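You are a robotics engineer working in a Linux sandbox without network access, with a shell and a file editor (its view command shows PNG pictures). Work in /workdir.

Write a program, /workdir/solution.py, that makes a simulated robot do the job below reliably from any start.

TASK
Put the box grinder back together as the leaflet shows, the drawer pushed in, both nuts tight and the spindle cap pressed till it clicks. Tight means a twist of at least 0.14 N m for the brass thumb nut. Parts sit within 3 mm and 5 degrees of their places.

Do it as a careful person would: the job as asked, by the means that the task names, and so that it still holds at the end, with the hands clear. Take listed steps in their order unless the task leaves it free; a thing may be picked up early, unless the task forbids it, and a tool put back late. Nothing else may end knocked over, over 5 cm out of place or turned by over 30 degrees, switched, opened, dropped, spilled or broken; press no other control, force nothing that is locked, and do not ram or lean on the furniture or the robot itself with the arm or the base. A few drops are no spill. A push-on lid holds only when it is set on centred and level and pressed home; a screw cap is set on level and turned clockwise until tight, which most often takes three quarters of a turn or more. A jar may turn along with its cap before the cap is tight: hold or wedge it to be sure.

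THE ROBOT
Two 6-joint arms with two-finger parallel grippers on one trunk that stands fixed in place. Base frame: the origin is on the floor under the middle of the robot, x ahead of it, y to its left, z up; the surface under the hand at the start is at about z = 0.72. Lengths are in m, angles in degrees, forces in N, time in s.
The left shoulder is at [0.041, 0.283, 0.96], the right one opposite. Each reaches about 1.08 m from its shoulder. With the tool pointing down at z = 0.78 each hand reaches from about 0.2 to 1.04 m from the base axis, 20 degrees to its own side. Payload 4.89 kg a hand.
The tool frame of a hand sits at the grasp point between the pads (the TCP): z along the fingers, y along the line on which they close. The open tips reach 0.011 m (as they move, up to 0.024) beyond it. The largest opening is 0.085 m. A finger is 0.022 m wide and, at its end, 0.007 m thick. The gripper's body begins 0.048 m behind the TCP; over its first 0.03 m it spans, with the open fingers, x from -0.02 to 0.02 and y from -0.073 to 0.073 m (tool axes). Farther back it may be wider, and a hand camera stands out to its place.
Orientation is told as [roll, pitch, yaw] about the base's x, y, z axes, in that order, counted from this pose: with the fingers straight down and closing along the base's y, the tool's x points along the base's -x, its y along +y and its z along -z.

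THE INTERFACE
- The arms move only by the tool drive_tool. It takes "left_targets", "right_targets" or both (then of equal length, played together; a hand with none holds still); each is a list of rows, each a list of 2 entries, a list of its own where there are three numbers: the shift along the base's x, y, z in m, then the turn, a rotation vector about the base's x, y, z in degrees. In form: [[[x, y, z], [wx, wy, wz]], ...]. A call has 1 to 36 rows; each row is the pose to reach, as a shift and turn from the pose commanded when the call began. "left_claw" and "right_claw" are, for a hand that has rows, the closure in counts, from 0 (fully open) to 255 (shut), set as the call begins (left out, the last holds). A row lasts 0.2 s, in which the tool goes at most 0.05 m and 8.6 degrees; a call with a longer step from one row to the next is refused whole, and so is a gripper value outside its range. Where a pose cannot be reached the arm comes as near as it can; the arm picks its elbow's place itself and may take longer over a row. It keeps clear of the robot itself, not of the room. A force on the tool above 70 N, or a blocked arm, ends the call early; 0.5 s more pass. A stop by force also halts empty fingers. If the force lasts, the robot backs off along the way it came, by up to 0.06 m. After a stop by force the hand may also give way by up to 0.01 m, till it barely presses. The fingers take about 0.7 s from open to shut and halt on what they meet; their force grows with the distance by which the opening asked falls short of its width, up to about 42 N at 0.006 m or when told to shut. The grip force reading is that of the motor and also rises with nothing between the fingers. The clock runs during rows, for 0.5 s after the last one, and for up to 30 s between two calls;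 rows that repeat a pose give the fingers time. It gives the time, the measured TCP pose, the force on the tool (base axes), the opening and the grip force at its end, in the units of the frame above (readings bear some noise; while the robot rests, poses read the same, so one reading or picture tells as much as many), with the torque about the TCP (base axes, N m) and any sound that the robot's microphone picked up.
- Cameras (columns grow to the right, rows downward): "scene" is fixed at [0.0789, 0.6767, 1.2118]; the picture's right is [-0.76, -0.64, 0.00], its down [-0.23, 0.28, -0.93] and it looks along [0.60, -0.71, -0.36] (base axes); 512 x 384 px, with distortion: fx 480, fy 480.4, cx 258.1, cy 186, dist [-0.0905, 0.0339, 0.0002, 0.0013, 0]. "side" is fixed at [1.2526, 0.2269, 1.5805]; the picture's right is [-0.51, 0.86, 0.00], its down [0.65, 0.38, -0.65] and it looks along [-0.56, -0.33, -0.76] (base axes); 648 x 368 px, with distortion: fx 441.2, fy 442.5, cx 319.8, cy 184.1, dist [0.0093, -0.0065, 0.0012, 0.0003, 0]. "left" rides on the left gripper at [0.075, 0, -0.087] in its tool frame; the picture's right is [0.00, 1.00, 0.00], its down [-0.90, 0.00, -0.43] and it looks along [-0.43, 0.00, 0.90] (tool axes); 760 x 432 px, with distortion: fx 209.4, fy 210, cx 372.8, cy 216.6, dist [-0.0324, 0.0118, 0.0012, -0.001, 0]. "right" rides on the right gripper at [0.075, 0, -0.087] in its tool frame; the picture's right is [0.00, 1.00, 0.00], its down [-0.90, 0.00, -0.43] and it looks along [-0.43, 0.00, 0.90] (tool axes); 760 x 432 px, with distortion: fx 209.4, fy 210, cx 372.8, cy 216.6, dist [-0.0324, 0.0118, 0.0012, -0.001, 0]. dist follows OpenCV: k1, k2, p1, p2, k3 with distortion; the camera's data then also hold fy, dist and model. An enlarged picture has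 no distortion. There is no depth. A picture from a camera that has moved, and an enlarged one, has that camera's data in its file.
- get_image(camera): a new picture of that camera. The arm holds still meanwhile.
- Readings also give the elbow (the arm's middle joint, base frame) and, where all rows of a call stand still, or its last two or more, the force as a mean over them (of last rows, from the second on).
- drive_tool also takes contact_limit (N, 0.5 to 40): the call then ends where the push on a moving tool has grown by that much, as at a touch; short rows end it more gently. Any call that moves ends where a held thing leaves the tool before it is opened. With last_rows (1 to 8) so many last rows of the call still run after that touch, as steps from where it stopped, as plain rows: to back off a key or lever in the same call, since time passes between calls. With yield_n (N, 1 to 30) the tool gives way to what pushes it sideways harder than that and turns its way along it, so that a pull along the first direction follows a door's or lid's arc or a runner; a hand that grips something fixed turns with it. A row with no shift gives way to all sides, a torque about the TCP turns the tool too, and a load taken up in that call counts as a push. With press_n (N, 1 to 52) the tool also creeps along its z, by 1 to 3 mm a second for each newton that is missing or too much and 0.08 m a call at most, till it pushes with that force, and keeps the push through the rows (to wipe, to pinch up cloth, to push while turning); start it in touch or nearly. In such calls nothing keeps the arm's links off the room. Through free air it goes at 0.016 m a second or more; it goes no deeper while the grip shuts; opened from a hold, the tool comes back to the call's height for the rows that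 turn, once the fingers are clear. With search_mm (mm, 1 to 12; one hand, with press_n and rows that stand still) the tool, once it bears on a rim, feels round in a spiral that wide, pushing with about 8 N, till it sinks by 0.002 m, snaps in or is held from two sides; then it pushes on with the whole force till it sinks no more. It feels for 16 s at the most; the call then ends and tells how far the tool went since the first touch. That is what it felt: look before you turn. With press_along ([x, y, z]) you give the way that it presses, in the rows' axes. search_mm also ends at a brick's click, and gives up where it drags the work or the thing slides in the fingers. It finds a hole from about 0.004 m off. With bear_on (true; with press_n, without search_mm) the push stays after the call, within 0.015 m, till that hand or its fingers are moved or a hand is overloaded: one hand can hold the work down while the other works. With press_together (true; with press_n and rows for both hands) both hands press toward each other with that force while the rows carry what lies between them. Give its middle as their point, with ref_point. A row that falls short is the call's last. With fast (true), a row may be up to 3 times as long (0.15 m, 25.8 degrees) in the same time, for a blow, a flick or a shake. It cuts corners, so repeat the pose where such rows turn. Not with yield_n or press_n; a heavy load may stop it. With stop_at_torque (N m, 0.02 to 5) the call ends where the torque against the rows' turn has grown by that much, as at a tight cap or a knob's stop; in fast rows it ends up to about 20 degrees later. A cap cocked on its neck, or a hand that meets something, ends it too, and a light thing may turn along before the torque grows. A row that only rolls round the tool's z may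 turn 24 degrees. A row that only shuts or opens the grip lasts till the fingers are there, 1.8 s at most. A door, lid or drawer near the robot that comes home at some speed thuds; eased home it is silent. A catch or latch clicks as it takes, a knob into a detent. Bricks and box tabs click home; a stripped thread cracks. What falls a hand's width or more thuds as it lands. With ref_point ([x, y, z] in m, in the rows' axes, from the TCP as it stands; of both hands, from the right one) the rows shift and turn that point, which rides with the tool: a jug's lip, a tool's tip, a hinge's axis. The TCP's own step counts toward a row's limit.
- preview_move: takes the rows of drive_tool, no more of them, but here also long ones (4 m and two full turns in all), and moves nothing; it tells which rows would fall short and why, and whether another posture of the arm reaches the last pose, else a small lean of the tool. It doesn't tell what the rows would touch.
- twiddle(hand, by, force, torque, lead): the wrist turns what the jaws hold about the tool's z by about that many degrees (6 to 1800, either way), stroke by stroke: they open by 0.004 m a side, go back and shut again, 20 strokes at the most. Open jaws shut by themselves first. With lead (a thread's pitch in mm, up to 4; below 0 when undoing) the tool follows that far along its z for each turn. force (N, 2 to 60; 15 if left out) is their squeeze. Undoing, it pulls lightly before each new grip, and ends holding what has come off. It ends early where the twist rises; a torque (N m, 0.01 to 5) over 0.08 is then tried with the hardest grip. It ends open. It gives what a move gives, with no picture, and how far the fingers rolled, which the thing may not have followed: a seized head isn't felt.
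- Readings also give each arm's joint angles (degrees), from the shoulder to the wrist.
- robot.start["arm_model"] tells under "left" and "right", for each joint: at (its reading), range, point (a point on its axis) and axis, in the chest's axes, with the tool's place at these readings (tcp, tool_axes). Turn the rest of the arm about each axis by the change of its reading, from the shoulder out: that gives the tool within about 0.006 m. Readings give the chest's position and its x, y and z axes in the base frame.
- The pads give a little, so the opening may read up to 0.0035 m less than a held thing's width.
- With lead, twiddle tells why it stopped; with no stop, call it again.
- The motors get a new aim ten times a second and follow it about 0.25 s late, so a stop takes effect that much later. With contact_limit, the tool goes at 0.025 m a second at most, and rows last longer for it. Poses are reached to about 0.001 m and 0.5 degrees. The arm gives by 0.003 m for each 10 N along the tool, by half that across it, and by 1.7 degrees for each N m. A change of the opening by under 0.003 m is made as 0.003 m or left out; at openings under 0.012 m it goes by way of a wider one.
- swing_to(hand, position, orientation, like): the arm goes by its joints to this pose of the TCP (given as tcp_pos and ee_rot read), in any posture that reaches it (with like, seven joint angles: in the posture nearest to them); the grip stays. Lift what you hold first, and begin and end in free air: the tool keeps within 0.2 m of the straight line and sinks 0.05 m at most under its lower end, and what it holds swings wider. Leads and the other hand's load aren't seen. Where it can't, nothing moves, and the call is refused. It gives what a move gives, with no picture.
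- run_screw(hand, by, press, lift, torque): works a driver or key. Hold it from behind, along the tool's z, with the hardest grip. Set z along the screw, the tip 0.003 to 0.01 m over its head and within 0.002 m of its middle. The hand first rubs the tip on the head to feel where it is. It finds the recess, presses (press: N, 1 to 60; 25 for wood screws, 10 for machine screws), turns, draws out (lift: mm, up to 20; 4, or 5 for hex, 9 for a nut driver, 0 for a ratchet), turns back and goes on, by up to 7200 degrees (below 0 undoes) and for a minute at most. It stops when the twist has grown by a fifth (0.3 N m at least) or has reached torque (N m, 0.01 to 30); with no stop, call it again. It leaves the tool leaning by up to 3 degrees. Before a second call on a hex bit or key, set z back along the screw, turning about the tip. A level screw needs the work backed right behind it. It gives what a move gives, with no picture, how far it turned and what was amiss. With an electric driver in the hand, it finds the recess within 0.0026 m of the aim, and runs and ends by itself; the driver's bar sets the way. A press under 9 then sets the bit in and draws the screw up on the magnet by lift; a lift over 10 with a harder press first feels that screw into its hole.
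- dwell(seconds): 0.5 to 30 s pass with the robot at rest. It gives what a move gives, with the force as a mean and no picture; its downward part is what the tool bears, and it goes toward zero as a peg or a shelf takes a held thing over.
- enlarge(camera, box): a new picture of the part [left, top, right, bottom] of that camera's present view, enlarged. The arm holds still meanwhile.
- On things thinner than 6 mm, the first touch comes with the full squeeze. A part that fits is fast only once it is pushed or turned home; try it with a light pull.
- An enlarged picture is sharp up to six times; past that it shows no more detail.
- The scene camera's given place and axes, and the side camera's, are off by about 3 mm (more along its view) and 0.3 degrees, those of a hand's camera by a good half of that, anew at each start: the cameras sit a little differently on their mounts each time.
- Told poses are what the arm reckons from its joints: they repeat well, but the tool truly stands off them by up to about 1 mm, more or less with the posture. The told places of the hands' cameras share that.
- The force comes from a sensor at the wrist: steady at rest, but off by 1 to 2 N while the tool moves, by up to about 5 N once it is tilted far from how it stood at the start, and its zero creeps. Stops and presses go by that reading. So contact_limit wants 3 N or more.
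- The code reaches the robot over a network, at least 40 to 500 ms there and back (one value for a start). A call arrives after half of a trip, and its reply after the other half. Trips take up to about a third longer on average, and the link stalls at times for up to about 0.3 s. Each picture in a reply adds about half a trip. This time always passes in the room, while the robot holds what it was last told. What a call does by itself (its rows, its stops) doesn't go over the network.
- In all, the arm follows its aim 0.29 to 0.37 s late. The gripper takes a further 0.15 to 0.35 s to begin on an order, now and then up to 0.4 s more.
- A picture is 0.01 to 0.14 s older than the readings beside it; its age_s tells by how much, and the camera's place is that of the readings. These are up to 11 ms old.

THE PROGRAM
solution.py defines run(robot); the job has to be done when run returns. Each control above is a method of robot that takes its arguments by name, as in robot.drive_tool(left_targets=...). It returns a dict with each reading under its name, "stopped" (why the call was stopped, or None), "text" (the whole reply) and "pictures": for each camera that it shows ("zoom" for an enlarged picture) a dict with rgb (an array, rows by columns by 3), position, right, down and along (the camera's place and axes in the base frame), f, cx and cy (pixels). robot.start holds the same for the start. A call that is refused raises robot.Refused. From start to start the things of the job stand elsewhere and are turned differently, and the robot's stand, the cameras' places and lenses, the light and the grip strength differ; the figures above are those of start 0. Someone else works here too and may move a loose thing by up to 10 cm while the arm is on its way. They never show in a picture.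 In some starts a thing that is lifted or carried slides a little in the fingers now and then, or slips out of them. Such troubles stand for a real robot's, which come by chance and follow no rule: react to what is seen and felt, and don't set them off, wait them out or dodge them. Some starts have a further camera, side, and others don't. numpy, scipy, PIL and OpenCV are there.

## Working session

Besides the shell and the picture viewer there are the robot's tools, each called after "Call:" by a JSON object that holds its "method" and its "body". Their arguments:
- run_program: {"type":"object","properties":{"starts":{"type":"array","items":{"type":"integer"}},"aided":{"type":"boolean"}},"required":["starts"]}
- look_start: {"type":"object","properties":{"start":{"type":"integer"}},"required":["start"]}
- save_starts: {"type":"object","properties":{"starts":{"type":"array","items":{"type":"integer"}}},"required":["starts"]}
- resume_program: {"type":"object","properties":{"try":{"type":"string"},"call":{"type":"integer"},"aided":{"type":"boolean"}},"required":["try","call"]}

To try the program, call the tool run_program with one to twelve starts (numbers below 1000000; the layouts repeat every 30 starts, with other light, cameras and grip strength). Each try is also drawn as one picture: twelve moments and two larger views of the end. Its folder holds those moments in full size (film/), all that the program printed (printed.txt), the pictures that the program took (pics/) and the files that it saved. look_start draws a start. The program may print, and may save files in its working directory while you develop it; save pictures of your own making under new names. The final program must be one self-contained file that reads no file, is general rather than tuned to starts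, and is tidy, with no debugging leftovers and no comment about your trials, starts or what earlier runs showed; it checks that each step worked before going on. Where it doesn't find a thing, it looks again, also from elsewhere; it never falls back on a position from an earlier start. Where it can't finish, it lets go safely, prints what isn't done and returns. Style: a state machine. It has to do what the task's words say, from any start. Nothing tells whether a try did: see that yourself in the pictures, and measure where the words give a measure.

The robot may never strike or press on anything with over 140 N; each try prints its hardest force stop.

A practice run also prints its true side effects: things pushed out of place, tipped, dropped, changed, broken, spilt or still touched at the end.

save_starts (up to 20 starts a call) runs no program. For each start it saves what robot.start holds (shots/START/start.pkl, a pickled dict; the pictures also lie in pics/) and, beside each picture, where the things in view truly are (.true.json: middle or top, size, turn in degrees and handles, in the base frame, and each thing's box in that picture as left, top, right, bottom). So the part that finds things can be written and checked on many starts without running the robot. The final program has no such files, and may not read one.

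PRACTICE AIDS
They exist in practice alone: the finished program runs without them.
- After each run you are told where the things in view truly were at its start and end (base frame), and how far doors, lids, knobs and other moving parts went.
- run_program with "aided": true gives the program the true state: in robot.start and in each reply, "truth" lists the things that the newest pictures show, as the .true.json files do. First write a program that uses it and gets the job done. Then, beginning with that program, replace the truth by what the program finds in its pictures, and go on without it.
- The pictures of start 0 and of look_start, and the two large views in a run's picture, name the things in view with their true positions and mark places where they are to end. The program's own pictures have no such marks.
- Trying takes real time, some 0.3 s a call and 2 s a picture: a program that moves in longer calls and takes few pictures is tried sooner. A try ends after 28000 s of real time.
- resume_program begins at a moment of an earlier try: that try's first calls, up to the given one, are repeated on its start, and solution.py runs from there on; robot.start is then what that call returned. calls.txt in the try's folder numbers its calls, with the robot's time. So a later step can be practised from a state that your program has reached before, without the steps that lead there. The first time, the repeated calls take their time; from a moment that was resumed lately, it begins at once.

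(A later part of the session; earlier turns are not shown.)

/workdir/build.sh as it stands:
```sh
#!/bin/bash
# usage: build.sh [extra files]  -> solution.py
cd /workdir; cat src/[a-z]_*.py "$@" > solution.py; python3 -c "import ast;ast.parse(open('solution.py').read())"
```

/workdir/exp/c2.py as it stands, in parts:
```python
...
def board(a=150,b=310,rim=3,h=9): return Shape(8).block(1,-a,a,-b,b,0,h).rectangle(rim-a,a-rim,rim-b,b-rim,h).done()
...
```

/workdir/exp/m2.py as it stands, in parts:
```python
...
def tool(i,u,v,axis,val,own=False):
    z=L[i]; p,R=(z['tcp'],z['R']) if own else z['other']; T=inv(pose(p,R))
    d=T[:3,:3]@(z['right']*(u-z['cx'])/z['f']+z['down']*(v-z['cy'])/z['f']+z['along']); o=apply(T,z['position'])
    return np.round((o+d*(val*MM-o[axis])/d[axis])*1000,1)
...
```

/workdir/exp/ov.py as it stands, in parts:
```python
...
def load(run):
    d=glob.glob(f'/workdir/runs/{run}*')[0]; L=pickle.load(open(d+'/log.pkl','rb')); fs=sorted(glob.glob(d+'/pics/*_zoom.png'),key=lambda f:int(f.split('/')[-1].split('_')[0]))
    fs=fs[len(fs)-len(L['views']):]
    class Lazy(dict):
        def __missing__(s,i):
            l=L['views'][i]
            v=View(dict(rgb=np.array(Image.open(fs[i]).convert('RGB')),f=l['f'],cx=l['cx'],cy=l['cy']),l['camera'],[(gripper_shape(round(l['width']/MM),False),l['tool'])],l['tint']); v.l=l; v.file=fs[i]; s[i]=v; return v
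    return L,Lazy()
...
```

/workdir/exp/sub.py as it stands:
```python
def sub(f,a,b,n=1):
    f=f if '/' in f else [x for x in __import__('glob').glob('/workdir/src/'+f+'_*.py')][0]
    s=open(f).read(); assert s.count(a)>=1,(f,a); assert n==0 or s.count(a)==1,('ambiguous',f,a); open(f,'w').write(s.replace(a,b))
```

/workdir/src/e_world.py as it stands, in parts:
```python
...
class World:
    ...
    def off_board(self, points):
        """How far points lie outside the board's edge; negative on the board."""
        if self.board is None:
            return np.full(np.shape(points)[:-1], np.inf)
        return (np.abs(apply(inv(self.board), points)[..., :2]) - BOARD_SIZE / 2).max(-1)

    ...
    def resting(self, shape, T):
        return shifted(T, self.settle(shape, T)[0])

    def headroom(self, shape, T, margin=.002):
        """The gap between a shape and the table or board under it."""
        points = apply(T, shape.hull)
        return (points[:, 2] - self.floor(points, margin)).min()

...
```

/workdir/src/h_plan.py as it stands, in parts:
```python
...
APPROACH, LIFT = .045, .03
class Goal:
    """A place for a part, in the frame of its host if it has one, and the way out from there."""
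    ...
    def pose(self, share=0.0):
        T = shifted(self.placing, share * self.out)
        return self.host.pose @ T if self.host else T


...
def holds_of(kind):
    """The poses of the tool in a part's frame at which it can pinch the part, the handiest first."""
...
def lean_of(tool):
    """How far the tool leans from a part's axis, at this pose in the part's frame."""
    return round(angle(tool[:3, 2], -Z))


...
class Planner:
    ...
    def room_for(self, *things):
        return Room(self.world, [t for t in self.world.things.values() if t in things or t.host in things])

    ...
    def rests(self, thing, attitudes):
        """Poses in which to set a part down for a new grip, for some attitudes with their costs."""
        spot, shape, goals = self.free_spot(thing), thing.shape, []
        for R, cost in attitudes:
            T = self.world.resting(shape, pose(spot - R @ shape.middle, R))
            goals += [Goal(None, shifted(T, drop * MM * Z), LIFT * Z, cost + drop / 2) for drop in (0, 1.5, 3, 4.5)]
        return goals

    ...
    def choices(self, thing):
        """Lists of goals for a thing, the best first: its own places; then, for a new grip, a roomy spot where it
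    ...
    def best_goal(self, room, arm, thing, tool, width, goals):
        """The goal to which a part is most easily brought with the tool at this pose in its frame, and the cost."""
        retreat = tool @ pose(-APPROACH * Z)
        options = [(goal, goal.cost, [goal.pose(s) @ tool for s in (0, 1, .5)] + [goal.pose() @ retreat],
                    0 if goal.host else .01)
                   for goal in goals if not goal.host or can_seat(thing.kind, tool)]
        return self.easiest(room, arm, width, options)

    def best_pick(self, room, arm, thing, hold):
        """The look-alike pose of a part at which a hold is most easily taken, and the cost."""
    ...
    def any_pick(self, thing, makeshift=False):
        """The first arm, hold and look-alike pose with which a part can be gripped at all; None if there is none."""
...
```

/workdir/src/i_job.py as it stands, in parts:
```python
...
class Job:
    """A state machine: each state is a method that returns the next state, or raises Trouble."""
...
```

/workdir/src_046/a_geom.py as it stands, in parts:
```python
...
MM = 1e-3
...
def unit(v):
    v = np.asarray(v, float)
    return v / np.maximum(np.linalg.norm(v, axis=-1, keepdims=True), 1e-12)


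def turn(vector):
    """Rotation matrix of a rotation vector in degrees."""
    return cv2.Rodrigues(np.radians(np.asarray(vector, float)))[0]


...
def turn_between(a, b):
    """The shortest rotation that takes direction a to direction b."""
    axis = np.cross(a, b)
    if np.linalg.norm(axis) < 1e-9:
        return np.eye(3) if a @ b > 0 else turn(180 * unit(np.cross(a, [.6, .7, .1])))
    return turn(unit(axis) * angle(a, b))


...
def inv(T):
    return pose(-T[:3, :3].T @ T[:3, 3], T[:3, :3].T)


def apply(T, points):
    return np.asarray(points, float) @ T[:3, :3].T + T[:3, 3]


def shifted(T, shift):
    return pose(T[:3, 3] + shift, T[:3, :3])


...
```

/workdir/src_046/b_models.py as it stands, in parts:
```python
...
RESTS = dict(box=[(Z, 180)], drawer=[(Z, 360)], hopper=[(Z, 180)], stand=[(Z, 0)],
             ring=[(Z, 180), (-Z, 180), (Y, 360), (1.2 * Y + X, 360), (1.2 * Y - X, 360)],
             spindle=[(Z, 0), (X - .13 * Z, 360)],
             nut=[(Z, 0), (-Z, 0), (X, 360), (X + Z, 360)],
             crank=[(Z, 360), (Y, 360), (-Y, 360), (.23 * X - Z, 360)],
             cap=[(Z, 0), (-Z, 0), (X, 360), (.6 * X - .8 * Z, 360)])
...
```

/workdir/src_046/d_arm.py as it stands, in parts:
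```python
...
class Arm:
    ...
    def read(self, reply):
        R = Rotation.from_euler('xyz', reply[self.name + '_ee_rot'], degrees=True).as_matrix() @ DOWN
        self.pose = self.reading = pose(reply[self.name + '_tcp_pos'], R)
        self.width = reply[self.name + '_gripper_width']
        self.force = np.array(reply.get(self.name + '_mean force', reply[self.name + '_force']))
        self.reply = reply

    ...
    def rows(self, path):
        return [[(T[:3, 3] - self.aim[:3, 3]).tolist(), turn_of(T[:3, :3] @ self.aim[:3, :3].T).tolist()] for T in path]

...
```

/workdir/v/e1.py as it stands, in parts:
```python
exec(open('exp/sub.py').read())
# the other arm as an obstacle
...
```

Call:
{"method": "run_program", "body": {"starts": [203,233,235,229,214,230], "aided": true}}

```text
start 203: the program ran to its end; ended at 882 s after 447 calls; force stops 0; side effects: none; picture: runs/047_start203/film.png
truly, at the start (base frame, m): grinder box middle [0.774, -0.117, 0.775], turned -55.0 degrees; grounds drawer middle [0.61, -0.27, 0.75], turned -78.0 degrees; burr ring middle [0.642, -0.044, 0.739], turned 123.0 degrees; burr spindle middle [0.746, 0.053, 0.772], turned -48.0 degrees; grinder hopper middle [0.825, 0.175, 0.751], turned 0.0 degrees; grinder crank middle [0.88, -0.403, 0.741], turned 101.0 degrees; brass thumb nut middle [0.706, -0.345, 0.736], turned -23.0 degrees; brass thumb nut middle [0.926, -0.297, 0.731], turned 91.0 degrees; spindle cap middle [0.797, -0.405, 0.728], turned -13.0 degrees
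truly, at the end (base frame, m): grinder box middle [0.77, -0.07, 0.775], turned -11.0 degrees; grounds drawer middle [0.766, -0.092, 0.761], turned -11.0 degrees; burr ring middle [0.77, -0.071, 0.807], turned 170.0 degrees; burr spindle middle [0.77, -0.071, 0.832], turned -100.0 degrees; grinder hopper middle [0.77, -0.071, 0.829], turned 34.0 degrees; grinder crank middle [0.808, -0.078, 0.865], turned -10.0 degrees; brass thumb nut middle [0.826, -0.032, 0.818], turned -6.0 degrees; brass thumb nut middle [0.714, -0.109, 0.818], turned -153.0 degrees; spindle cap middle [0.771, -0.071, 0.874], turned 42.0 degrees
truly, parts that move: sandwich press switch turns from -7 (shut) to 7 (open) degrees: -7 at the start, -7 to -7 on the way, -7 at the end; kitchen scale tare button slides from 0 (shut) to 2 (open) mm: -0 at the start, -0 to -0 on the way, -0 at the end
the grinder is together

start 233: the program ran to its end; ended at 905 s after 490 calls; force stops 0; side effects: none; picture: runs/047_start233/film.png
truly, at the start (base frame, m): grinder box middle [0.774, -0.117, 0.775], turned -55.0 degrees; grounds drawer middle [0.61, -0.27, 0.75], turned -78.0 degrees; burr ring middle [0.642, -0.044, 0.739], turned 123.0 degrees; burr spindle middle [0.746, 0.053, 0.772], turned -48.0 degrees; grinder hopper middle [0.825, 0.175, 0.751], turned 0.0 degrees; grinder crank middle [0.88, -0.403, 0.741], turned 101.0 degrees; brass thumb nut middle [0.706, -0.345, 0.736], turned -23.0 degrees; brass thumb nut middle [0.926, -0.297, 0.731], turned 91.0 degrees; spindle cap middle [0.797, -0.405, 0.728], turned -13.0 degrees; sandwich press switch middle [0.67, -0.809, 0.928], turned to -7.0 degrees (shut -7.0, open 7.0); grey work board middle [0.765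, -0.07, 0.73], turned -90.0 degrees; leaflet middle [1.045, -0.45, 0.853], turned -90.0 degrees
truly, at the end (base frame, m): grinder box middle [0.769, -0.069, 0.775], turned -10.0 degrees; grounds drawer middle [0.765, -0.091, 0.761], turned -10.0 degrees; burr ring middle [0.768, -0.069, 0.807], turned 170.0 degrees; burr spindle middle [0.769, -0.069, 0.832], turned -100.0 degrees; grinder hopper middle [0.769, -0.07, 0.829], turned 35.0 degrees; grinder crank middle [0.806, -0.076, 0.865], turned -10.0 degrees; brass thumb nut middle [0.824, -0.031, 0.818], turned -16.0 degrees; brass thumb nut middle [0.713, -0.108, 0.818], turned -138.0 degrees; spindle cap middle [0.77, -0.07, 0.874], turned 160.0 degrees
truly, parts that move: sandwich press switch turns from -7 (shut) to 7 (open) degrees: -7 at the start, -7 to -7 on the way, -7 at the end; kitchen scale tare button slides from 0 (shut) to 2 (open) mm: -0 at the start, -0 to -0 on the way, -0 at the end
pick: the fingers did not close on the first nut
the grinder is together

start 235: the program ran to its end; ended at 820 s after 442 calls; force stops 0; side effects: none; picture: runs/047_start235/film.png
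truly, at the start (base frame, m): grinder box middle [0.798, -0.068, 0.775], turned -91.0 degrees; grounds drawer middle [0.753, -0.213, 0.751], turned -91.0 degrees; burr ring middle [0.678, -0.003, 0.739], turned 17.0 degrees; burr spindle middle [0.893, -0.041, 0.772], turned 34.0 degrees; grinder hopper middle [0.883, 0.175, 0.751], turned -1.0 degrees; grinder crank middle [0.728, -0.29, 0.744], turned 165.0 degrees; brass thumb nut middle [0.811, -0.363, 0.736], turned 122.0 degrees; brass thumb nut middle [0.703, -0.357, 0.736], turned -27.0 degrees; spindle cap middle [0.857, -0.407, 0.728], turned 160.0 degrees; sandwich press switch middle [0.72, -0.809, 0.928], turned to -7.0 degrees (shut -7.0, open 7.0); grey work board middle [0.818, -0.069, 0.73], turned -91.0 degrees
truly, at the end (base frame, m): grinder box middle [0.584, -0.124, 0.766], turned -106.0 degrees; grounds drawer middle [0.562, -0.117, 0.752], turned -106.0 degrees; burr ring middle [0.584, -0.124, 0.798], turned 74.0 degrees; burr spindle middle [0.584, -0.124, 0.823], turned 74.0 degrees; grinder hopper middle [0.584, -0.124, 0.82], turned -61.0 degrees; grinder crank middle [0.573, -0.16, 0.856], turned -106.0 degrees; brass thumb nut middle [0.551, -0.064, 0.809], turned 115.0 degrees; brass thumb nut middle [0.617, -0.183, 0.809], turned -31.0 degrees; spindle cap middle [0.584, -0.124, 0.865], turned -72.0 degrees
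truly, parts that move: sandwich press switch turns from -7 (shut) to 7 (open) degrees: -7 at the start, -7 to -7 on the way, -7 at the end; kitchen scale tare button slides from 0 (shut) to 2 (open) mm: -0 at the start, -0 to -0 on the way, -0 at the end
pick: the drawer is no longer where it was
the grinder is together

start 229: the program ran to its end; ended at 1141 s after 591 calls; force stops 0; side effects: none; picture: runs/047_start229/film.png
truly, at the start (base frame, m): grinder box middle [0.788, 0.036, 0.775], turned 122.0 degrees; grounds drawer middle [0.702, -0.115, 0.751], turned -90.0 degrees; burr ring middle [0.614, 0.044, 0.738], turned 10.0 degrees; burr spindle middle [0.985, 0.037, 0.728], turned -86.0 degrees; grinder hopper middle [0.825, 0.275, 0.751], turned 0.0 degrees; grinder crank middle [0.65, -0.198, 0.744], turned 2.0 degrees; brass thumb nut middle [0.686, -0.253, 0.736], turned 123.0 degrees; brass thumb nut middle [0.872, -0.216, 0.736], turned 29.0 degrees; spindle cap middle [0.827, -0.298, 0.729], turned 12.0 degrees; grey work board middle [0.765, 0.03, 0.73], turned -90.0 degrees
truly, at the end (base frame, m): grinder box middle [0.71, 0.123, 0.775], turned -117.0 degrees; grounds drawer middle [0.69, 0.134, 0.761], turned -117.0 degrees; burr ring middle [0.709, 0.123, 0.807], turned 63.0 degrees; burr spindle middle [0.71, 0.123, 0.832], turned 62.0 degrees; grinder hopper middle [0.71, 0.123, 0.829], turned -72.0 degrees; grinder crank middle [0.692, 0.09, 0.865], turned -118.0 degrees; brass thumb nut middle [0.689, 0.188, 0.818], turned 153.0 degrees; brass thumb nut middle [0.731, 0.058, 0.818], turned 51.0 degrees; spindle cap middle [0.71, 0.123, 0.874], turned 163.0 degrees; sandwich press switch middle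 [0.67, -0.709, 0.928], turned to -7.0 degrees (shut -7.0, open 7.0)
truly, parts that move: sandwich press switch turns from -7 (shut) to 7 (open) degrees: -7 at the start, -7 to -7 on the way, -7 at the end; kitchen scale tare button slides from 0 (shut) to 2 (open) mm: -0 at the start, -0 to -0 on the way, -0 at the end; sandwich press plate turns from 0 (shut) to 100 (open) degrees: -0 at the start, -0 to -0 on the way, -0 at the end
carry: the ring has slipped out of the fingers
carry: the cap has slipped out of the fingers
the grinder is together

start 214: the program ran to its end; ended at 911 s after 454 calls; force stops 0; side effects: none; picture: runs/047_start214/film.png
truly, at the start (base frame, m): grinder box middle [0.764, -0.006, 0.775], turned -2.0 degrees; grounds drawer middle [0.666, -0.162, 0.751], turned -114.0 degrees; burr ring middle [0.674, 0.227, 0.739], turned 108.0 degrees; burr spindle middle [0.936, 0.028, 0.772], turned 43.0 degrees; grinder hopper middle [0.875, 0.175, 0.751], turned 0.0 degrees; grinder crank middle [0.83, -0.4, 0.735], turned -159.0 degrees; brass thumb nut middle [0.743, -0.398, 0.731], turned 7.0 degrees; brass thumb nut middle [0.924, -0.389, 0.728], turned 2.0 degrees; spindle cap middle [0.897, -0.293, 0.737], turned -118.0 degrees; blue shorts middle [0.926, 0.383, 0.752], its own corners (two of the hem, then the upper outer ends) [[0.913, 0.337, 0.721], [1.039, 0.349, 0.721], [1.044, 0.457, 0.726], [0.913, 0.483, 0.723]], the middle of its top edge [1.003, 0.408, 0.721], 18% lying open
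truly, at the end (base frame, m): grinder box middle [0.765, -0.006, 0.775], turned -2.0 degrees; grounds drawer middle [0.764, -0.028, 0.761], turned -2.0 degrees; burr ring middle [0.765, -0.006, 0.807], turned 178.0 degrees; burr spindle middle [0.765, -0.006, 0.832], turned -3.0 degrees; grinder hopper middle [0.765, -0.006, 0.829], turned 43.0 degrees; grinder crank middle [0.803, -0.008, 0.865], turned -3.0 degrees; brass thumb nut middle [0.815, 0.04, 0.818], turned -16.0 degrees; brass thumb nut middle [0.715, -0.052, 0.818], turned 3.0 degrees; spindle cap middle [0.766, -0.006, 0.874], turned -134.0 degrees
truly, parts that move: sandwich press switch turns from -7 (shut) to 7 (open) degrees: -7 at the start, -7 to -7 on the way, -7 at the end; kitchen scale tare button slides from 0 (shut) to 2 (open) mm: -0 at the start, -0 to -0 on the way, -0 at the end
pick: the first nut is no longer where it was
the grinder is together

start 230: the program ran to its end; ended at 858 s after 428 calls; force stops 0; side effects: none; picture: runs/047_start230/film.png
truly, at the start (base frame, m): grinder box middle [0.677, -0.01, 0.775], turned 179.0 degrees; grounds drawer middle [0.648, -0.17, 0.751], turned -43.0 degrees; burr ring middle [0.665, 0.249, 0.735], turned 15.0 degrees; burr spindle middle [0.969, -0.132, 0.728], turned 87.0 degrees; grinder hopper middle [0.825, 0.175, 0.751], turned 0.0 degrees; grinder crank middle [0.938, -0.326, 0.73], turned -98.0 degrees; brass thumb nut middle [0.843, -0.462, 0.727], turned 155.0 degrees; brass thumb nut middle [0.624, -0.342, 0.736], turned 20.0 degrees; spindle cap middle [0.863, -0.344, 0.737], turned 2.0 degrees; grey work board middle [0.765, -0.07, 0.73], turned -90.0 degrees
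truly, at the end (base frame, m): grinder box middle [0.677, -0.01, 0.775], turned 178.0 degrees; grounds drawer middle [0.678, 0.012, 0.761], turned 178.0 degrees; burr ring middle [0.677, -0.01, 0.807], turned -2.0 degrees; burr spindle middle [0.677, -0.01, 0.832], turned -2.0 degrees; grinder hopper middle [0.677, -0.01, 0.829], turned 43.0 degrees; grinder crank middle [0.639, -0.009, 0.865], turned 178.0 degrees; brass thumb nut middle [0.726, 0.036, 0.818], turned 179.0 degrees; brass thumb nut middle [0.628, -0.057, 0.818], turned 26.0 degrees; spindle cap middle [0.676, -0.01, 0.874], turned 15.0 degrees
truly, parts that move: sandwich press switch turns from -7 (shut) to 7 (open) degrees: -7 at the start, -7 to -7 on the way, -7 at the end; sandwich press plate turns from 0 (shut) to 100 (open) degrees: -0 at the start, -0 to -0 on the way, -0 at the end
the grinder is together
```

```bash
cd /workdir; grep -c blocked runs/047_start*/log.txt; grep -n "first nut" runs/047_start233/log.txt | head -3; awk '/## choose hopper/,/## choose first nut/' runs/047_start233/log.txt | head -0; grep -n -B22 -A25 "did not close" runs/047_start233/log.txt | cut -c1-190
```

```text
runs/047_start203/log.txt:0
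runs/047_start214/log.txt:0
runs/047_start229/log.txt:0
runs/047_start230/log.txt:0
runs/047_start233/log.txt:0
runs/047_start235/log.txt:0
8:[14s c20 v14]   cand first nut [np.float64(1.16), np.float64(0.77), np.float64(0.51), np.float64(0.32)] (706.9 -344.8 727.9 y0.0 t2.6)
113:[281s c174 v73]   search first nut 1.10 (706.6 -345.2 729.3 y-0.0 t0.8)
114:[281s c174 v73] ## pick first nut
96-[240s c151 v64] ## pick hopper
97-[240s c151 v64]   pick left 0 c0.0 lean 0 tilt 0 (824.4 175.0 728.5 y-0.1 t0.1)
98-[242s c153 v65]   refit hopper True 0.95 d[ 0.23 -0.26 -0.14] r[-0.03  0.04  0.07]
99-[249s c157 v65] ## carry hopper
100-[249s c158 v66]   grip hopper [0.97, 0.97, 0.97] d[-0.12 -0.03 -0.01] r[ 0.05 -0.02  0.07] w16.8
101-[249s c158 v66]   place seat (0.0 0.0 77.3 y45.0 t0.0) c0.0
102-[253s c160 v67]   refit box True 0.96 d[ 0.52  0.25 -0.1 ] r[ 0.06 -0.01 -0.05]
103-[256s c161 v67] ## insert hopper
104-[256s c162 v68]   refit box True 0.96 d[-0.26 -0.06  0.04] r[-0.   -0.02 -0.01]
105-[256s c163 v69]   grip hopper [0.96, 0.96, 0.96] d[ 0.03 -0.    0.01] r[ 0.03  0.01 -0.09] w16.8
106-[267s c165 v69] short hopper d[ 0.47 -0.35  0.14] r[-0.1  -0.07 -0.06] [-0.3  0.1  2.9]
107-[270s c167 v69] ## verify hopper
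108-[270s c168 v70]   refit box True 0.95 d[-0.23 -0.34  0.03] r[-0.01 -0.01  0.03]
109-[270s c169 v71]   refit hopper True 0.95 (0.3 -0.2 77.4 y44.9 t0.2)
110-[270s c169 v71] placed hopper True (0.3 -0.2 77.4 y44.9 t0.2)
111-[270s c169 v71] placed hopper True (0.3 -0.2 77.4 y44.9 t0.2)
112-[270s c169 v71] ## choose hopper
113-[281s c174 v73]   search first nut 1.10 (706.6 -345.2 729.3 y-0.0 t0.8)
114-[281s c174 v73] ## pick first nut
115-[281s c174 v73]   pick right 0 c0.0 lean 0 tilt 0 (706.4 -345.2 729.2 y-11.8 t0.0)
116-[284s c176 v74]   refit first nut True 0.92 d[-0.13  0.05  0.03] r[ 0.01 -0.01  0.  ]
117-[285s c177 v74]       TRUE brass thumb nut [ 768. -350.  736.] -23.0 0
118:[289s c179 v74] !!  Trouble the fingers did not close on the first nut
119-[289s c179 v74] ## recover first nut
120-[295s c182 v74] ## choose first nut
121-[300s c186 v76]   search first nut -1.00 (706.3 -345.2 729.3 y0.0 t0.0)
122-[305s c190 v78]   search first nut 1.12 (771.1 -350.5 728.7 y-0.0 t0.6)
123-[305s c190 v78]   search first nut 0.36 (862.5 -381.2 734.2 y-138.0 t49.8)
124-[305s c190 v78]   search first nut 0.02 (796.1 -394.2 725.7 y84.2 t49.7)
125-[305s c190 v78]   cand first nut [np.float64(1.12), np.float64(0.36), np.float64(0.02)] (771.1 -350.5 728.7 y-0.0 t0.6)
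126-[313s c194 v80]   search first nut 1.02 (771.1 -350.4 729.2 y-0.0 t0.5)
127-[313s c194 v80] ## pick first nut
128-[313s c194 v80]   pick right 0 c0.0 lean 0 tilt 0 (771.0 -350.5 729.0 y-3.6 t0.0)
129-[317s c196 v81]   refit first nut True 0.93 d[-0.25  0.23  0.09] r[-0.02 -0.03 -0.  ]
130-[324s c200 v81] ## carry first nut
131-[324s c201 v82]   grip first nut [0.87, 0.87] d[-0.02  0.05  0.2 ] r[-0.26 -0.28 -0.  ] w21.6
132-[324s c201 v82]   place seat (48.0 48.0 81.5 y30.0 t0.0) c0.0
133-[327s c203 v83]   refit box True 0.85 d[ 1.08 -0.32  0.13] r[-0.02 -0.09  0.04]
134-[330s c204 v83] ## insert first nut
135-[330s c205 v84]   refit box True 0.97 d[0.04 0.11 0.09] r[-0.   -0.    0.06]
136-[330s c206 v85]   grip first nut [0.87, 0.88] d[-0.12  0.05  0.09] r[-0.22 -0.2  -0.  ] w21.6
137-[335s c208 v85]     drive_tool {'contact_limit': 4} | stopped in row 12 (right hand): touch
138-[335s c208 v85] short first nut d[0.23 0.23 6.12] r[-0.   -0.48 -0.  ] [0.  0.1 0.8]
139-[335s c208 v85] ## fasten first nut
140-[341s c210 v85] stroke 80.0 None [ 0.3  0.7 -0.4] 0.0216
141-[347s c212 v85] stroke 80.0 None [ 0.3  0.3 -0.6] 0.0216
142-[354s c214 v85] stroke 80.0 None [ 0.4  1.  -0.4] 0.0221
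143-[360s c216 v85] stroke 80.0 None [-2.8  1.5  0.2] 0.0216
```

```bash
cd /workdir && for s in 203 233 235 229; do echo == $s; grep -A400 "## pick cap" runs/047_start$s/log.txt | grep -E "pick |place |!!|TRUE|search cap|stopped" | cut -c1-170 | head -40; done
```

```text
== 203
[690s c352 v118] ## pick cap
[690s c352 v118]   pick right 271 c4.8 lean 120 tilt 60 (797.7 -405.5 735.4 y-110.8 t179.8)
[705s c359 v120]   place rest (540.9 4.9 729.7 y116.6 t90.0) c0.0
[733s c371 v123]   search cap 0.85 (544.4 1.6 728.9 y0.1 t86.9)
[733s c371 v123] ## pick cap
[733s c371 v123]   pick left 218 c4.1 lean 60 tilt 27 (544.4 1.6 728.9 y0.2 t86.9)
[746s c376 v124]       TRUE spindle cap [537.   2. 729.] 89.0 86
[748s c378 v125]   place rest (533.2 4.9 722.2 y15.0 t0.0) c0.8
[764s c388 v128]   search cap 1.16 (533.8 4.3 720.3 y0.0 t0.3)
[764s c388 v128] ## pick cap
[764s c388 v128]   pick left 0 c0.0 lean 0 tilt 0 (533.8 4.3 720.3 y-29.7 t0.0)
[774s c395 v130]   place seat (0.7 0.1 137.0 y-13.2 t0.0) c0.0
[841s c427 v141]       TRUE grinder crank [808. -74. 865.] -6.0 3
[843s c428 v141]       TRUE grinder crank [808. -78. 865.] -11.0 3
== 233
[692s c372 v125] ## pick cap
[692s c372 v125]   pick right 313 c5.5 lean 135 tilt 45 (797.4 -405.2 734.7 y-161.7 t180.0)
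[706s c379 v127]   place rest (540.1 6.4 732.3 y0.0 t90.0) c1.5
[716s c384 v128]       TRUE spindle cap [535.   3. 729.] -87.0 90
[728s c390 v130]   search cap 1.05 (542.6 3.6 728.5 y-173.1 t90.2)
[728s c390 v130] ## pick cap
[728s c390 v130]   pick left 176 c3.6 lean 60 tilt 30 (542.6 3.6 728.5 y-176.9 t90.2)
[742s c397 v132]   place rest (532.4 6.4 723.3 y15.0 t0.0) c1.5
[758s c407 v135]   search cap 1.18 (532.0 6.4 719.6 y0.0 t0.2)
[758s c407 v135] ## pick cap
[758s c407 v135]   pick left 0 c0.0 lean 0 tilt 0 (532.0 6.4 719.7 y-24.2 t0.1)
[768s c414 v137]   place seat (-0.5 -0.9 137.0 y-9.3 t0.0) c0.0
[777s c421 v140]     drive_tool {'contact_limit': 4} | stopped in row 7 (left hand): touch
[780s c424 v141]     drive_tool {'contact_limit': 4} | stopped in row 5 (left hand): touch
[782s c426 v141]     drive_tool {'contact_limit': 4} | stopped in row 5 (left hand): touch
[785s c428 v141]     drive_tool {'contact_limit': 4} | stopped in row 5 (left hand): touch
[788s c430 v141]     drive_tool {'contact_limit': 4} | stopped in row 5 (left hand): touch
[790s c432 v141]     drive_tool {'contact_limit': 4} | stopped in row 5 (left hand): touch
[793s c435 v142]     drive_tool {'contact_limit': 4} | stopped in row 5 (left hand): touch
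[796s c437 v142]     drive_tool {'contact_limit': 4} | stopped in row 5 (left hand): touch
[799s c439 v142]     drive_tool {'contact_limit': 4} | stopped in row 5 (left hand): touch
[801s c441 v142]     drive_tool {'contact_limit': 4} | stopped in row 5 (left hand): touch
[804s c443 v142]     drive_tool {'contact_limit': 4} | stopped in row 5 (left hand): touch
[811s c445 v143]     drive_tool {'press_n': 8, 'search_mm': 3} | the left tool went since the first touch: [0.0027, 0.001, -0.0077] / stopped in row 2 (left hand): it san
[866s c470 v151]       TRUE grinder crank [807. -73. 865.] -5.0 3
== 235
[649s c347 v117] ## pick cap
[649s c347 v117]   pick right 271 c4.8 lean 120 tilt 60 (856.8 -407.0 735.2 y-96.2 t179.8)
[664s c354 v119]   place rest (599.3 117.2 730.0 y116.6 t90.0) c0.0
[690s c366 v122]   search cap 1.05 (600.8 117.5 728.4 y-0.5 t86.1)
[690s c366 v122] ## pick cap
[690s c366 v122]   pick left 176 c3.6 lean 60 tilt 26 (600.8 117.5 728.4 y-0.6 t86.1)
[704s c373 v124]   place rest (591.6 117.2 724.0 y0.0 t0.0) c1.5
[720s c383 v127]   search cap 0.72 (593.5 117.3 720.0 y-0.0 t0.2)
[720s c383 v127] ## pick cap
[720s c383 v127]   pick left 0 c0.0 lean 0 tilt 0 (593.5 117.3 720.2 y-10.2 t0.0)
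[729s c390 v129]   place seat (0.7 -0.6 137.0 y65.2 t0.0) c0.0
[739s c397 v132]     drive_tool {'contact_limit': 4} | stopped in row 11 (left hand): touch
[787s c422 v140]       TRUE grinder crank [ 571. -159.  856.] -111.0 3
== 229
[826s c403 v122] ## pick cap
[826s c403 v122]   pick right 48 c1.9 lean 75 tilt 12 (826.9 -289.9 728.5 y92.8 t87.0)
[839s c410 v124]   place rest (539.8 -43.6 730.3 y0.0 t90.0) c0.0
[843s c411 v124]     drive_tool {} | stopped in row 11 (right hand): the held thing left the tool
[843s c411 v124] !!  Trouble the cap has slipped out of the fingers
[849s c416 v126]   search cap -1.00 (561.8 -69.4 722.8 y0.0 t0.0)
[853s c420 v128]   search cap 1.04 (589.0 -99.5 734.0 y-81.2 t178.8)
[859s c424 v130]   search cap 1.10 (589.5 -99.7 735.0 y-81.2 t179.9)
[859s c424 v130] ## pick cap
[859s c424 v130]   pick right 306 c5.3 lean 150 tilt 30 (589.5 -99.7 735.0 y-158.5 t179.9)
[873s c431 v132]   place rest (539.8 -43.6 733.3 y0.0 t90.0) c1.5
[882s c436 v133]       TRUE spindle cap [534. -43. 729.] -88.0 90
[890s c441 v135]   search cap 0.42 (542.4 -41.8 729.8 y-178.8 t92.6)
[894s c445 v137]   search cap 0.98 (542.1 -41.7 728.4 y1.2 t89.9)
[894s c445 v137]   search cap 0.06 (619.4 78.7 744.9 y59.1 t142.7)
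[900s c449 v139]   search cap 0.73 (542.1 -41.8 729.0 y-178.8 t90.9)
[900s c449 v139] ## pick cap
[900s c449 v139]   pick right 72 c2.2 lean 90 tilt 1 (542.1 -41.8 729.0 y-178.4 t90.9)
[914s c456 v141]   place rest (539.8 -43.6 730.3 y0.0 t90.0) c0.0
[920s c460 v142]     drive_tool {'contact_limit': 3} | stopped in row 8 (right hand): touch
[927s c466 v144]   search cap 0.62 (540.0 -43.3 729.6 y-179.8 t91.2)
[927s c466 v144] ## pick cap
[927s c466 v144]   pick right 72 c2.2 lean 90 tilt 1 (540.0 -43.3 729.6 y-179.9 t91.2)
[941s c473 v146]   place rest (539.8 -43.6 730.3 y0.0 t90.0) c0.0
[948s c477 v147]     drive_tool {'contact_limit': 3} | stopped in row 7 (right hand): touch
[956s c483 v149]   search cap 0.77 (540.3 -42.9 729.2 y0.2 t89.9)
[956s c483 v149] ## pick cap
[956s c483 v149]   pick right 72 c2.2 lean 90 tilt 0 (540.3 -42.9 729.2 y0.1 t89.9)
[968s c490 v151]   place rest (539.8 -43.6 730.3 y0.0 t90.0) c0.0
[983s c500 v154]   search cap 0.68 (540.3 -43.0 729.1 y179.6 t90.8)
[983s c500 v154] ## pick cap
[983s c500 v154]   pick right 72 c2.2 lean 90 tilt 1 (540.3 -43.0 729.1 y179.7 t90.8)
[995s c507 v156]   place rest (539.8 -43.6 730.3 y0.0 t90.0) c0.0
[1001s c511 v157]     drive_tool {'contact_limit': 3} | stopped in row 7 (right hand): touch
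[1009s c517 v159]   search cap 0.64 (540.2 -43.3 729.7 y-180.0 t91.2)
[1009s c517 v159] ## pick cap
[1009s c517 v159]   pick right 176 c3.6 lean 60 tilt 31 (540.2 -43.3 729.7 y179.9 t91.2)
[1023s c524 v161]   place rest (532.1 -43.6 724.3 y0.0 t0.0) c1.5
[1033s c529 v162]       TRUE spindle cap [533. -46. 728.] -160.0 0
[1040s c534 v164]   search cap 1.12 (533.3 -44.7 720.2 y-0.0 t0.1)
```

```bash
cd /workdir && cat > v/o6.py <<'E'
import sys,time; exec(open('/workdir/exp/ov.py').read().split("if __name__")[0])
class R: pass
D=pickle.load(open('/workdir/runs/047_start229/snap.pkl','rb')); r=R(); r.start=D['start']
for call in (466,517):
    job=Job(r); W=job.world; P=job.planner; by={**W.things,None:None}; S0=pickle.loads(D[call])
    for n,(p,h,f,d) in S0['things'].items(): W[n].placing,W[n].host,W[n].done=p,by[h],d
    W.table,W.board,W.clutter=S0['world']; t=W['cap']; print(call,W.table,t.pose.round(3),W.headroom(t.shape,t.pose))
    room=P.room_for(t); goals=list(P.choices(t))[1]
    for i,h in enumerate(holds_of('cap')):
        if lean_of(h.tool) in (30,45,60):
            for arm in job.arms:
                c=P.best_pick(room,arm,t,h)[0]; g=P.best_goal(room,arm,t,h.tool,h.width,goals)[0]
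                if h.tool[0,2]>0 and min(c,g)<np.inf: print(i,arm.name,lean_of(h.tool),round(h.cost,1),(apply(inv(h.tool),[0,0,.006])*1e3).round(1),round(c,1),round(g,1))
E
python v/o6.py 2>&1 | head -150
```

```text
466 0.7212605859950323 [[-0.02 -0.   -1.    0.54]
 [-0.    1.   -0.   -0.04]
 [ 1.    0.   -0.02  0.73]
 [ 0.    0.    0.    1.  ]] -0.000803394559623416
5 left 30 0.8 [ 0.   0.  20.9] inf 3.0
5 right 30 0.8 [ 0.   0.  20.9] inf 3.0
18 left 30 1.2 [ 2.   0.  20.9] inf 2.3
18 right 30 1.2 [ 2.   0.  20.9] inf 2.3
30 left 30 1.6 [ 0.   0.  22.3] inf 2.3
30 right 30 1.6 [ 0.   0.  22.3] inf 2.3
33 left 45 1.6 [ 2.   0.  20.9] inf 3.9
33 right 45 1.6 [ 2.   0.  20.9] inf 3.9
41 left 30 1.8 [ 4.   0.  20.9] inf 2.3
41 right 30 1.8 [ 4.   0.  20.9] inf 2.3
49 left 45 1.9 [ 0.   0.  22.3] inf 3.9
49 right 45 1.9 [ 0.   0.  22.3] inf 3.9
57 left 30 2.0 [ 2.   0.  22.3] inf 1.5
57 right 30 2.0 [ 2.   0.  22.3] inf 1.5
58 left 30 2.0 [-2.   0.  22.3] inf 3.0
58 right 30 2.0 [-2.   0.  22.3] inf 3.0
63 left 45 2.1 [ 4.   0.  20.9] inf 3.2
63 right 45 2.1 [ 4.   0.  20.9] inf 3.2
75 left 30 2.4 [ 0.   0.  23.7] inf 1.5
75 right 30 2.4 [ 0.   0.  23.7] inf 1.5
81 left 45 2.4 [ 2.   0.  22.3] inf 3.2
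81 right 45 2.4 [ 2.   0.  22.3] inf 3.2
90 left 60 2.5 [-4.   0.  20.9] 1.8 inf
90 right 60 2.5 [-4.   0.  20.9] 1.8 inf
93 left 30 2.6 [ 4.   0.  22.3] inf 1.5
93 right 30 2.6 [ 4.   0.  22.3] inf 1.5
94 left 30 2.6 [-4.   0.  22.3] inf 3.0
94 right 30 2.6 [-4.   0.  22.3] inf 3.0
103 left 45 2.7 [-0.   0.  23.7] inf 3.9
103 right 45 2.7 [-0.   0.  23.7] inf 3.9
110 left 60 2.8 [-2.   0.  22.3] 1.8 inf
110 right 60 2.8 [-2.   0.  22.3] 1.8 inf
113 left 30 2.8 [ 2.   0.  23.7] inf 1.5
113 right 30 2.8 [ 2.   0.  23.7] inf 1.5
114 left 30 2.8 [-2.   0.  23.7] inf 2.3
114 right 30 2.8 [-2.   0.  23.7] inf 2.3
121 left 45 2.9 [ 4.   0.  22.3] inf 2.4
121 right 45 2.9 [ 4.   0.  22.3] inf 2.4
122 left 45 2.9 [-4.   0.  22.3] 2.7 inf
122 right 45 2.9 [-4.   0.  22.3] 2.8 inf
133 left 60 3.1 [-0.   0.  23.7] 1.8 inf
133 right 60 3.1 [-0.   0.  23.7] 1.8 inf
143 left 45 3.2 [ 2.   0.  23.7] inf 3.2
143 right 45 3.2 [ 2.   0.  23.7] inf 3.2
144 left 45 3.2 [-2.   0.  23.7] 2.7 inf
144 right 45 3.2 [-2.   0.  23.7] 2.8 inf
152 left 60 3.3 [-4.   0.  22.3] 1.8 inf
152 right 60 3.3 [-4.   0.  22.3] 1.8 inf
155 left 30 3.4 [ 4.   0.  23.7] inf 0.8
155 right 30 3.4 [ 4.   0.  23.7] inf 0.8
156 left 30 3.4 [-4.   0.  23.7] inf 3.0
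156 right 30 3.4 [-4.   0.  23.7] inf 3.0
174 left 60 3.6 [-2.   0.  23.7] 1.8 inf
174 right 60 3.6 [-2.   0.  23.7] 1.8 inf
185 left 45 3.7 [ 4.   0.  23.7] inf 2.4
185 right 45 3.7 [ 4.   0.  23.7] inf 2.4
186 left 45 3.7 [-4.   0.  23.7] 2.7 inf
186 right 45 3.7 [-4.   0.  23.7] 2.8 inf
216 left 60 4.1 [-4.   0.  23.7] 1.8 inf
216 right 60 4.1 [-4.   0.  23.7] 1.8 inf
517 0.7212605859950323 [[-0.02  0.   -1.    0.54]
 [-0.    1.    0.   -0.04]
 [ 1.    0.   -0.02  0.73]
 [ 0.    0.    0.    1.  ]] -0.0007126910091000971
5 left 30 0.8 [ 0.   0.  20.9] inf 3.0
5 right 30 0.8 [ 0.   0.  20.9] inf 3.0
18 left 30 1.2 [ 2.   0.  20.9] inf 2.3
18 right 30 1.2 [ 2.   0.  20.9] inf 2.3
30 left 30 1.6 [ 0.   0.  22.3] inf 2.3
30 right 30 1.6 [ 0.   0.  22.3] inf 2.3
33 left 45 1.6 [ 2.   0.  20.9] inf 3.9
33 right 45 1.6 [ 2.   0.  20.9] inf 3.9
41 left 30 1.8 [ 4.   0.  20.9] inf 2.3
41 right 30 1.8 [ 4.   0.  20.9] inf 2.3
49 left 45 1.9 [ 0.   0.  22.3] inf 3.9
49 right 45 1.9 [ 0.   0.  22.3] inf 3.9
57 left 30 2.0 [ 2.   0.  22.3] inf 1.5
57 right 30 2.0 [ 2.   0.  22.3] inf 1.5
58 left 30 2.0 [-2.   0.  22.3] inf 3.0
58 right 30 2.0 [-2.   0.  22.3] inf 3.0
63 left 45 2.1 [ 4.   0.  20.9] inf 3.2
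63 right 45 2.1 [ 4.   0.  20.9] inf 3.2
75 left 30 2.4 [ 0.   0.  23.7] inf 1.5
75 right 30 2.4 [ 0.   0.  23.7] inf 1.5
81 left 45 2.4 [ 2.   0.  22.3] inf 3.2
81 right 45 2.4 [ 2.   0.  22.3] inf 3.2
90 left 60 2.5 [-4.   0.  20.9] 1.8 inf
90 right 60 2.5 [-4.   0.  20.9] 1.8 inf
93 left 30 2.6 [ 4.   0.  22.3] inf 1.5
93 right 30 2.6 [ 4.   0.  22.3] inf 1.5
94 left 30 2.6 [-4.   0.  22.3] inf 3.0
94 right 30 2.6 [-4.   0.  22.3] inf 3.0
103 left 45 2.7 [-0.   0.  23.7] inf 3.9
103 right 45 2.7 [-0.   0.  23.7] inf 3.9
110 left 60 2.8 [-2.   0.  22.3] 1.8 inf
110 right 60 2.8 [-2.   0.  22.3] 1.8 inf
113 left 30 2.8 [ 2.   0.  23.7] inf 1.5
113 right 30 2.8 [ 2.   0.  23.7] inf 1.5
114 left 30 2.8 [-2.   0.  23.7] inf 2.3
114 right 30 2.8 [-2.   0.  23.7] inf 2.3
121 left 45 2.9 [ 4.   0.  22.3] inf 2.4
121 right 45 2.9 [ 4.   0.  22.3] inf 2.4
122 left 45 2.9 [-4.   0.  22.3] 2.7 inf
122 right 45 2.9 [-4.   0.  22.3] 2.8 inf
133 left 60 3.1 [-0.   0.  23.7] 1.8 inf
133 right 60 3.1 [-0.   0.  23.7] 1.8 inf
143 left 45 3.2 [ 2.   0.  23.7] inf 3.2
143 right 45 3.2 [ 2.   0.  23.7] inf 3.2
144 left 45 3.2 [-2.   0.  23.7] 2.7 inf
144 right 45 3.2 [-2.   0.  23.7] 2.8 inf
152 left 60 3.3 [-4.   0.  22.3] 1.8 inf
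152 right 60 3.3 [-4.   0.  22.3] 1.8 inf
155 left 30 3.4 [ 4.   0.  23.7] inf 0.8
155 right 30 3.4 [ 4.   0.  23.7] inf 0.8
156 left 30 3.4 [-4.   0.  23.7] inf 3.0
156 right 30 3.4 [-4.   0.  23.7] inf 3.0
173 left 60 3.6 [ 2.   0.  23.7] 1.8 inf
173 right 60 3.6 [ 2.   0.  23.7] 1.8 inf
174 left 60 3.6 [-2.   0.  23.7] 1.8 inf
174 right 60 3.6 [-2.   0.  23.7] 1.8 inf
185 left 45 3.7 [ 4.   0.  23.7] inf 2.4
185 right 45 3.7 [ 4.   0.  23.7] inf 2.4
186 left 45 3.7 [-4.   0.  23.7] 2.7 inf
186 right 45 3.7 [-4.   0.  23.7] 2.8 inf
216 left 60 4.1 [-4.   0.  23.7] 1.8 inf
216 right 60 4.1 [-4.   0.  23.7] 1.8 inf
```

```bash
cd /workdir && python - <<'E'
exec(open('exp/sub.py').read())
sub('h',"""            goals += [Goal(None, shifted(T, drop * MM * Z), LIFT * Z, cost + drop / 2) for drop in (0, 1.5, 3, 4.5)]""",
"""            goals += [Goal(None, shifted(T, drop * MM * Z), LIFT * Z, cost + drop / 2) for drop in (0, 1.5, 3, 4.5, 7)]""")
E
./build.sh exp/dev.py exp/t_job.py
sed -i 's/^            try:$/            t.pose=shifted(t.pose,-.0015*Z)\n            try:/' exp/pl3.py
python exp/pl3.py "047_start229:(-4,-1.5,0,1.5,4)" cap 1 > v/p1.txt 2>&1 &
python exp/pl3.py "044_start173:(-3,0,3)" "first nut" 3 > v/p3.txt 2>&1 ; python exp/pl3.py "044_start173:(7.4,7.4)" "spindle" 3 >> v/p3.txt 2>&1 ; wait; cat v/p[13].txt; awk 'length>120' src/*.py
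```

```text
cap [1.  0.  0.1] [694. 299.] 3s l26>60 t0 drop7 | l0>0 SEAT
cap [1.  0.  0.1] [ 891. -123.] 6s r4>0 t90 drop0 | r30>60 t0 drop7 | l0>0 SEAT
cap [1. 0. 0.] [ 711. -310.] 2s r59>30 t0 drop4 | l0>0 SEAT
cap [1. 0. 0.] [ 706. -111.] 3s r44>45 t0 drop7 | l0>0 SEAT
cap [1. 0. 0.] [600. -29.] 1s !!there is no way to take hold of the cap
cap [1. 0. 0.] [ 645. -194.] 3s r30>60 t0 drop7 | l0>0 SEAT
cap [ 1.  0. -0.] [ 802. -144.] 6s r2>0 t90 drop0 | r30>60 t0 drop7 | l0>0 SEAT
cap [ 1.  0. -0.] [790.  29.] 3s r32>60 t0 drop7 | l0>0 SEAT
cap [ 1.   0.  -0.1] [536. 312.] 2s l49>45 t0 drop7 | l0>0 SEAT
cap [ 1.   0.  -0.1] [516.  83.] 3s l49>45 t0 drop7 | l0>0 SEAT
first nut [1.  0.  0.1] [ 504. -272.] 5s r42>45 t0 drop1 | l0>0 SEAT
first nut [1.  0.  0.1] [ 660. -112.] 7s r42>45 t0 drop2 | l0>0 SEAT
first nut [1. 0. 0.] [ 796. -353.] 4s r30>60 t0 drop-0 | l0>0 SEAT
first nut [1. 0. 0.] [729.  59.] 4s l45>45 t0 drop1 | l0>0 SEAT
first nut [ 1.   0.  -0.1] [593.  -0.] 8s l15>0 t90 drop0 | l45>45 t0 drop2 | l0>0 SEAT
first nut [ 1.   0.  -0.1] [ 597. -427.] 3s r33>60 t0 drop4 | l0>0 SEAT
spindle [ 1.   0.  -0.1] [ 504. -272.] 4s r37>60 SEAT
spindle [ 1.   0.  -0.1] [537.  56.] 4s r37>60 SEAT
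spindle [ 1.   0.  -0.1] [465. 214.] 4s l37>60 SEAT
spindle [ 1.   0.  -0.1] [506.   8.] 4s l37>60 SEAT
```

```bash
cd /workdir && cat > exp/edge.py <<'E'
# which parts on the table beside the board's edge can't be gripped
import sys,time; args=sys.argv[1:]; exec(open('/workdir/exp/ov.py').read().split("if __name__")[0])
class R: pass
rng=np.random.default_rng(0)
D=pickle.load(open('/workdir/runs/047_start203/snap.pkl','rb')); r=R(); r.start=D['start']
S0=next(S for S in (pickle.loads(D[k]) for k in sorted(k for k in D if k!='start')) if S['state']=='pick' and S['job'][1]=='cap')
for name in args[0].split(','):
  for up,per in RESTS[name.split()[-1]]:
    job=Job(r); W=job.world; P=job.planner; by={**W.things,None:None}
    for n,(p,h,f,d) in S0['things'].items(): W[n].placing,W[n].host,W[n].done=p,by[h],d
    W.table,W.board,W.clutter=S0['world']; t=W[name]; t.host=None; t.done=False; rows=[]
    for gap in (.5,4,9,14):
        row=''
        for yaw in range(0,181,30) if per else (0,):
            Rm=turn(yaw*Z)@turn_between(unit(up),Z); T=W.resting(t.shape,pose(apply(W.board,[-.3,.15,0]),Rm))
            T=shifted(T,(W.off_board(apply(T,t.shape.hull)).min()-gap*MM)*W.board[:3,0]); t.pose=T
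            row+='.' if P.any_pick(t) else 'm' if P.any_pick(t,True) else 'X'
        rows.append(row)
    print(name,np.round(up,1),*rows,flush=True)
E
python exp/edge.py "cap,ring" > v/p1.txt 2>&1 & python exp/edge.py "first nut,spindle,crank" > v/p2.txt 2>&1; wait; cat v/p[12].txt; sed -n 55,78p src/b_models.py
```

```text
cap [0. 0. 1.] . . . .
cap [-0. -0. -1.] . . . .
cap [1. 0. 0.] ....... ....... ....... .......
cap [ 0.6  0.  -0.8] ....... ....... ....... .......
ring [0. 0. 1.] ....... ....... ....... .......
ring [-0. -0. -1.] ....... ....... ....... .......
ring [0. 1. 0.] ...X... ...X... ...X... .......
ring [1.  1.2 0. ] ....... ....... ....... .......
ring [-1.   1.2  0. ] ....... ....... ....... .......
first nut [0. 0. 1.] . . . .
first nut [-0. -0. -1.] . . . .
first nut [1. 0. 0.] ....... ....... ....... .......
first nut [1. 0. 1.] ....... ....... ....... .......
spindle [0. 0. 1.] . . . .
spindle [ 1.   0.  -0.1] ....... ....... ....... .......
crank [0. 0. 1.] ....... ....... ....... .......
crank [0. 1. 0.] ....... ....... ....... .......
crank [-0. -1. -0.] ....... ....... ....... .......
crank [ 0.2  0.  -1. ] ....... ....... ....... .......
    s = Shape(2).lathe(WHITE, [(12.9, 0), (20, 0), (20, 19.6), (12.9, 19.6)])
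    s.spacing = 1
    return s.block(WHITE, 19.3, 26, -4.65, 4.65, 0, 8.9).block(WHITE, -19.3, -26, -4.65, 4.65, 0, 8.9).done()


def spindle_shape():
    s = Shape(1.5).rod(STEEL, 2.5, 0, 9)
    s.lathe(WHITE, [(0, 9), (12.1, 9), (12.1, 11.7), (6.5, 28), (0, 28)], smooth=(2,))
    s.lathe(STEEL, [(0, 28), (6.5, 28), (6.5, 49.8), (3.9, 49.8), (3.9, 62), (0, 62)])
    return s.block(STEEL, -2.82, 2.82, -2.82, 2.82, 62, 77).rod(STEEL, 2.35, 77, 86.5).done()


def hopper_shape():
    s = Shape(2.5).lathe(GREEN, [(20.3, 0), (24.2, 0), (24.2, 9), (37.5, 37.4), (34.35, 37.4), (20.3, 9)])
    for k in (-1, 1):
        s.block(GREEN, 22.7 * k, 78.4 * k, -8.9, 8.9, 0, 3.1).block(GREEN, 7 * k, 33.5 * k, -5, 5, 32, 37.4)
    s.spacing = 1.5
    s.circle((68, 0, 3.1), 3.45).circle((-68, 0, 3.1), 3.45)
    return s.lathe(BRASS, [(4.25, 32), (8.5, 32), (8.5, 43), (4.25, 43)]).done()


def nut_shape():
    profile = [(3.3, 0), (6.8, 0), (6.8, 4), (11, 4.5), (11, 13.5), (10.5, 14), (3.8, 14), (3.3, 13.5)]
    return Shape(1.2).lathe(BRASS, profile).done()
```

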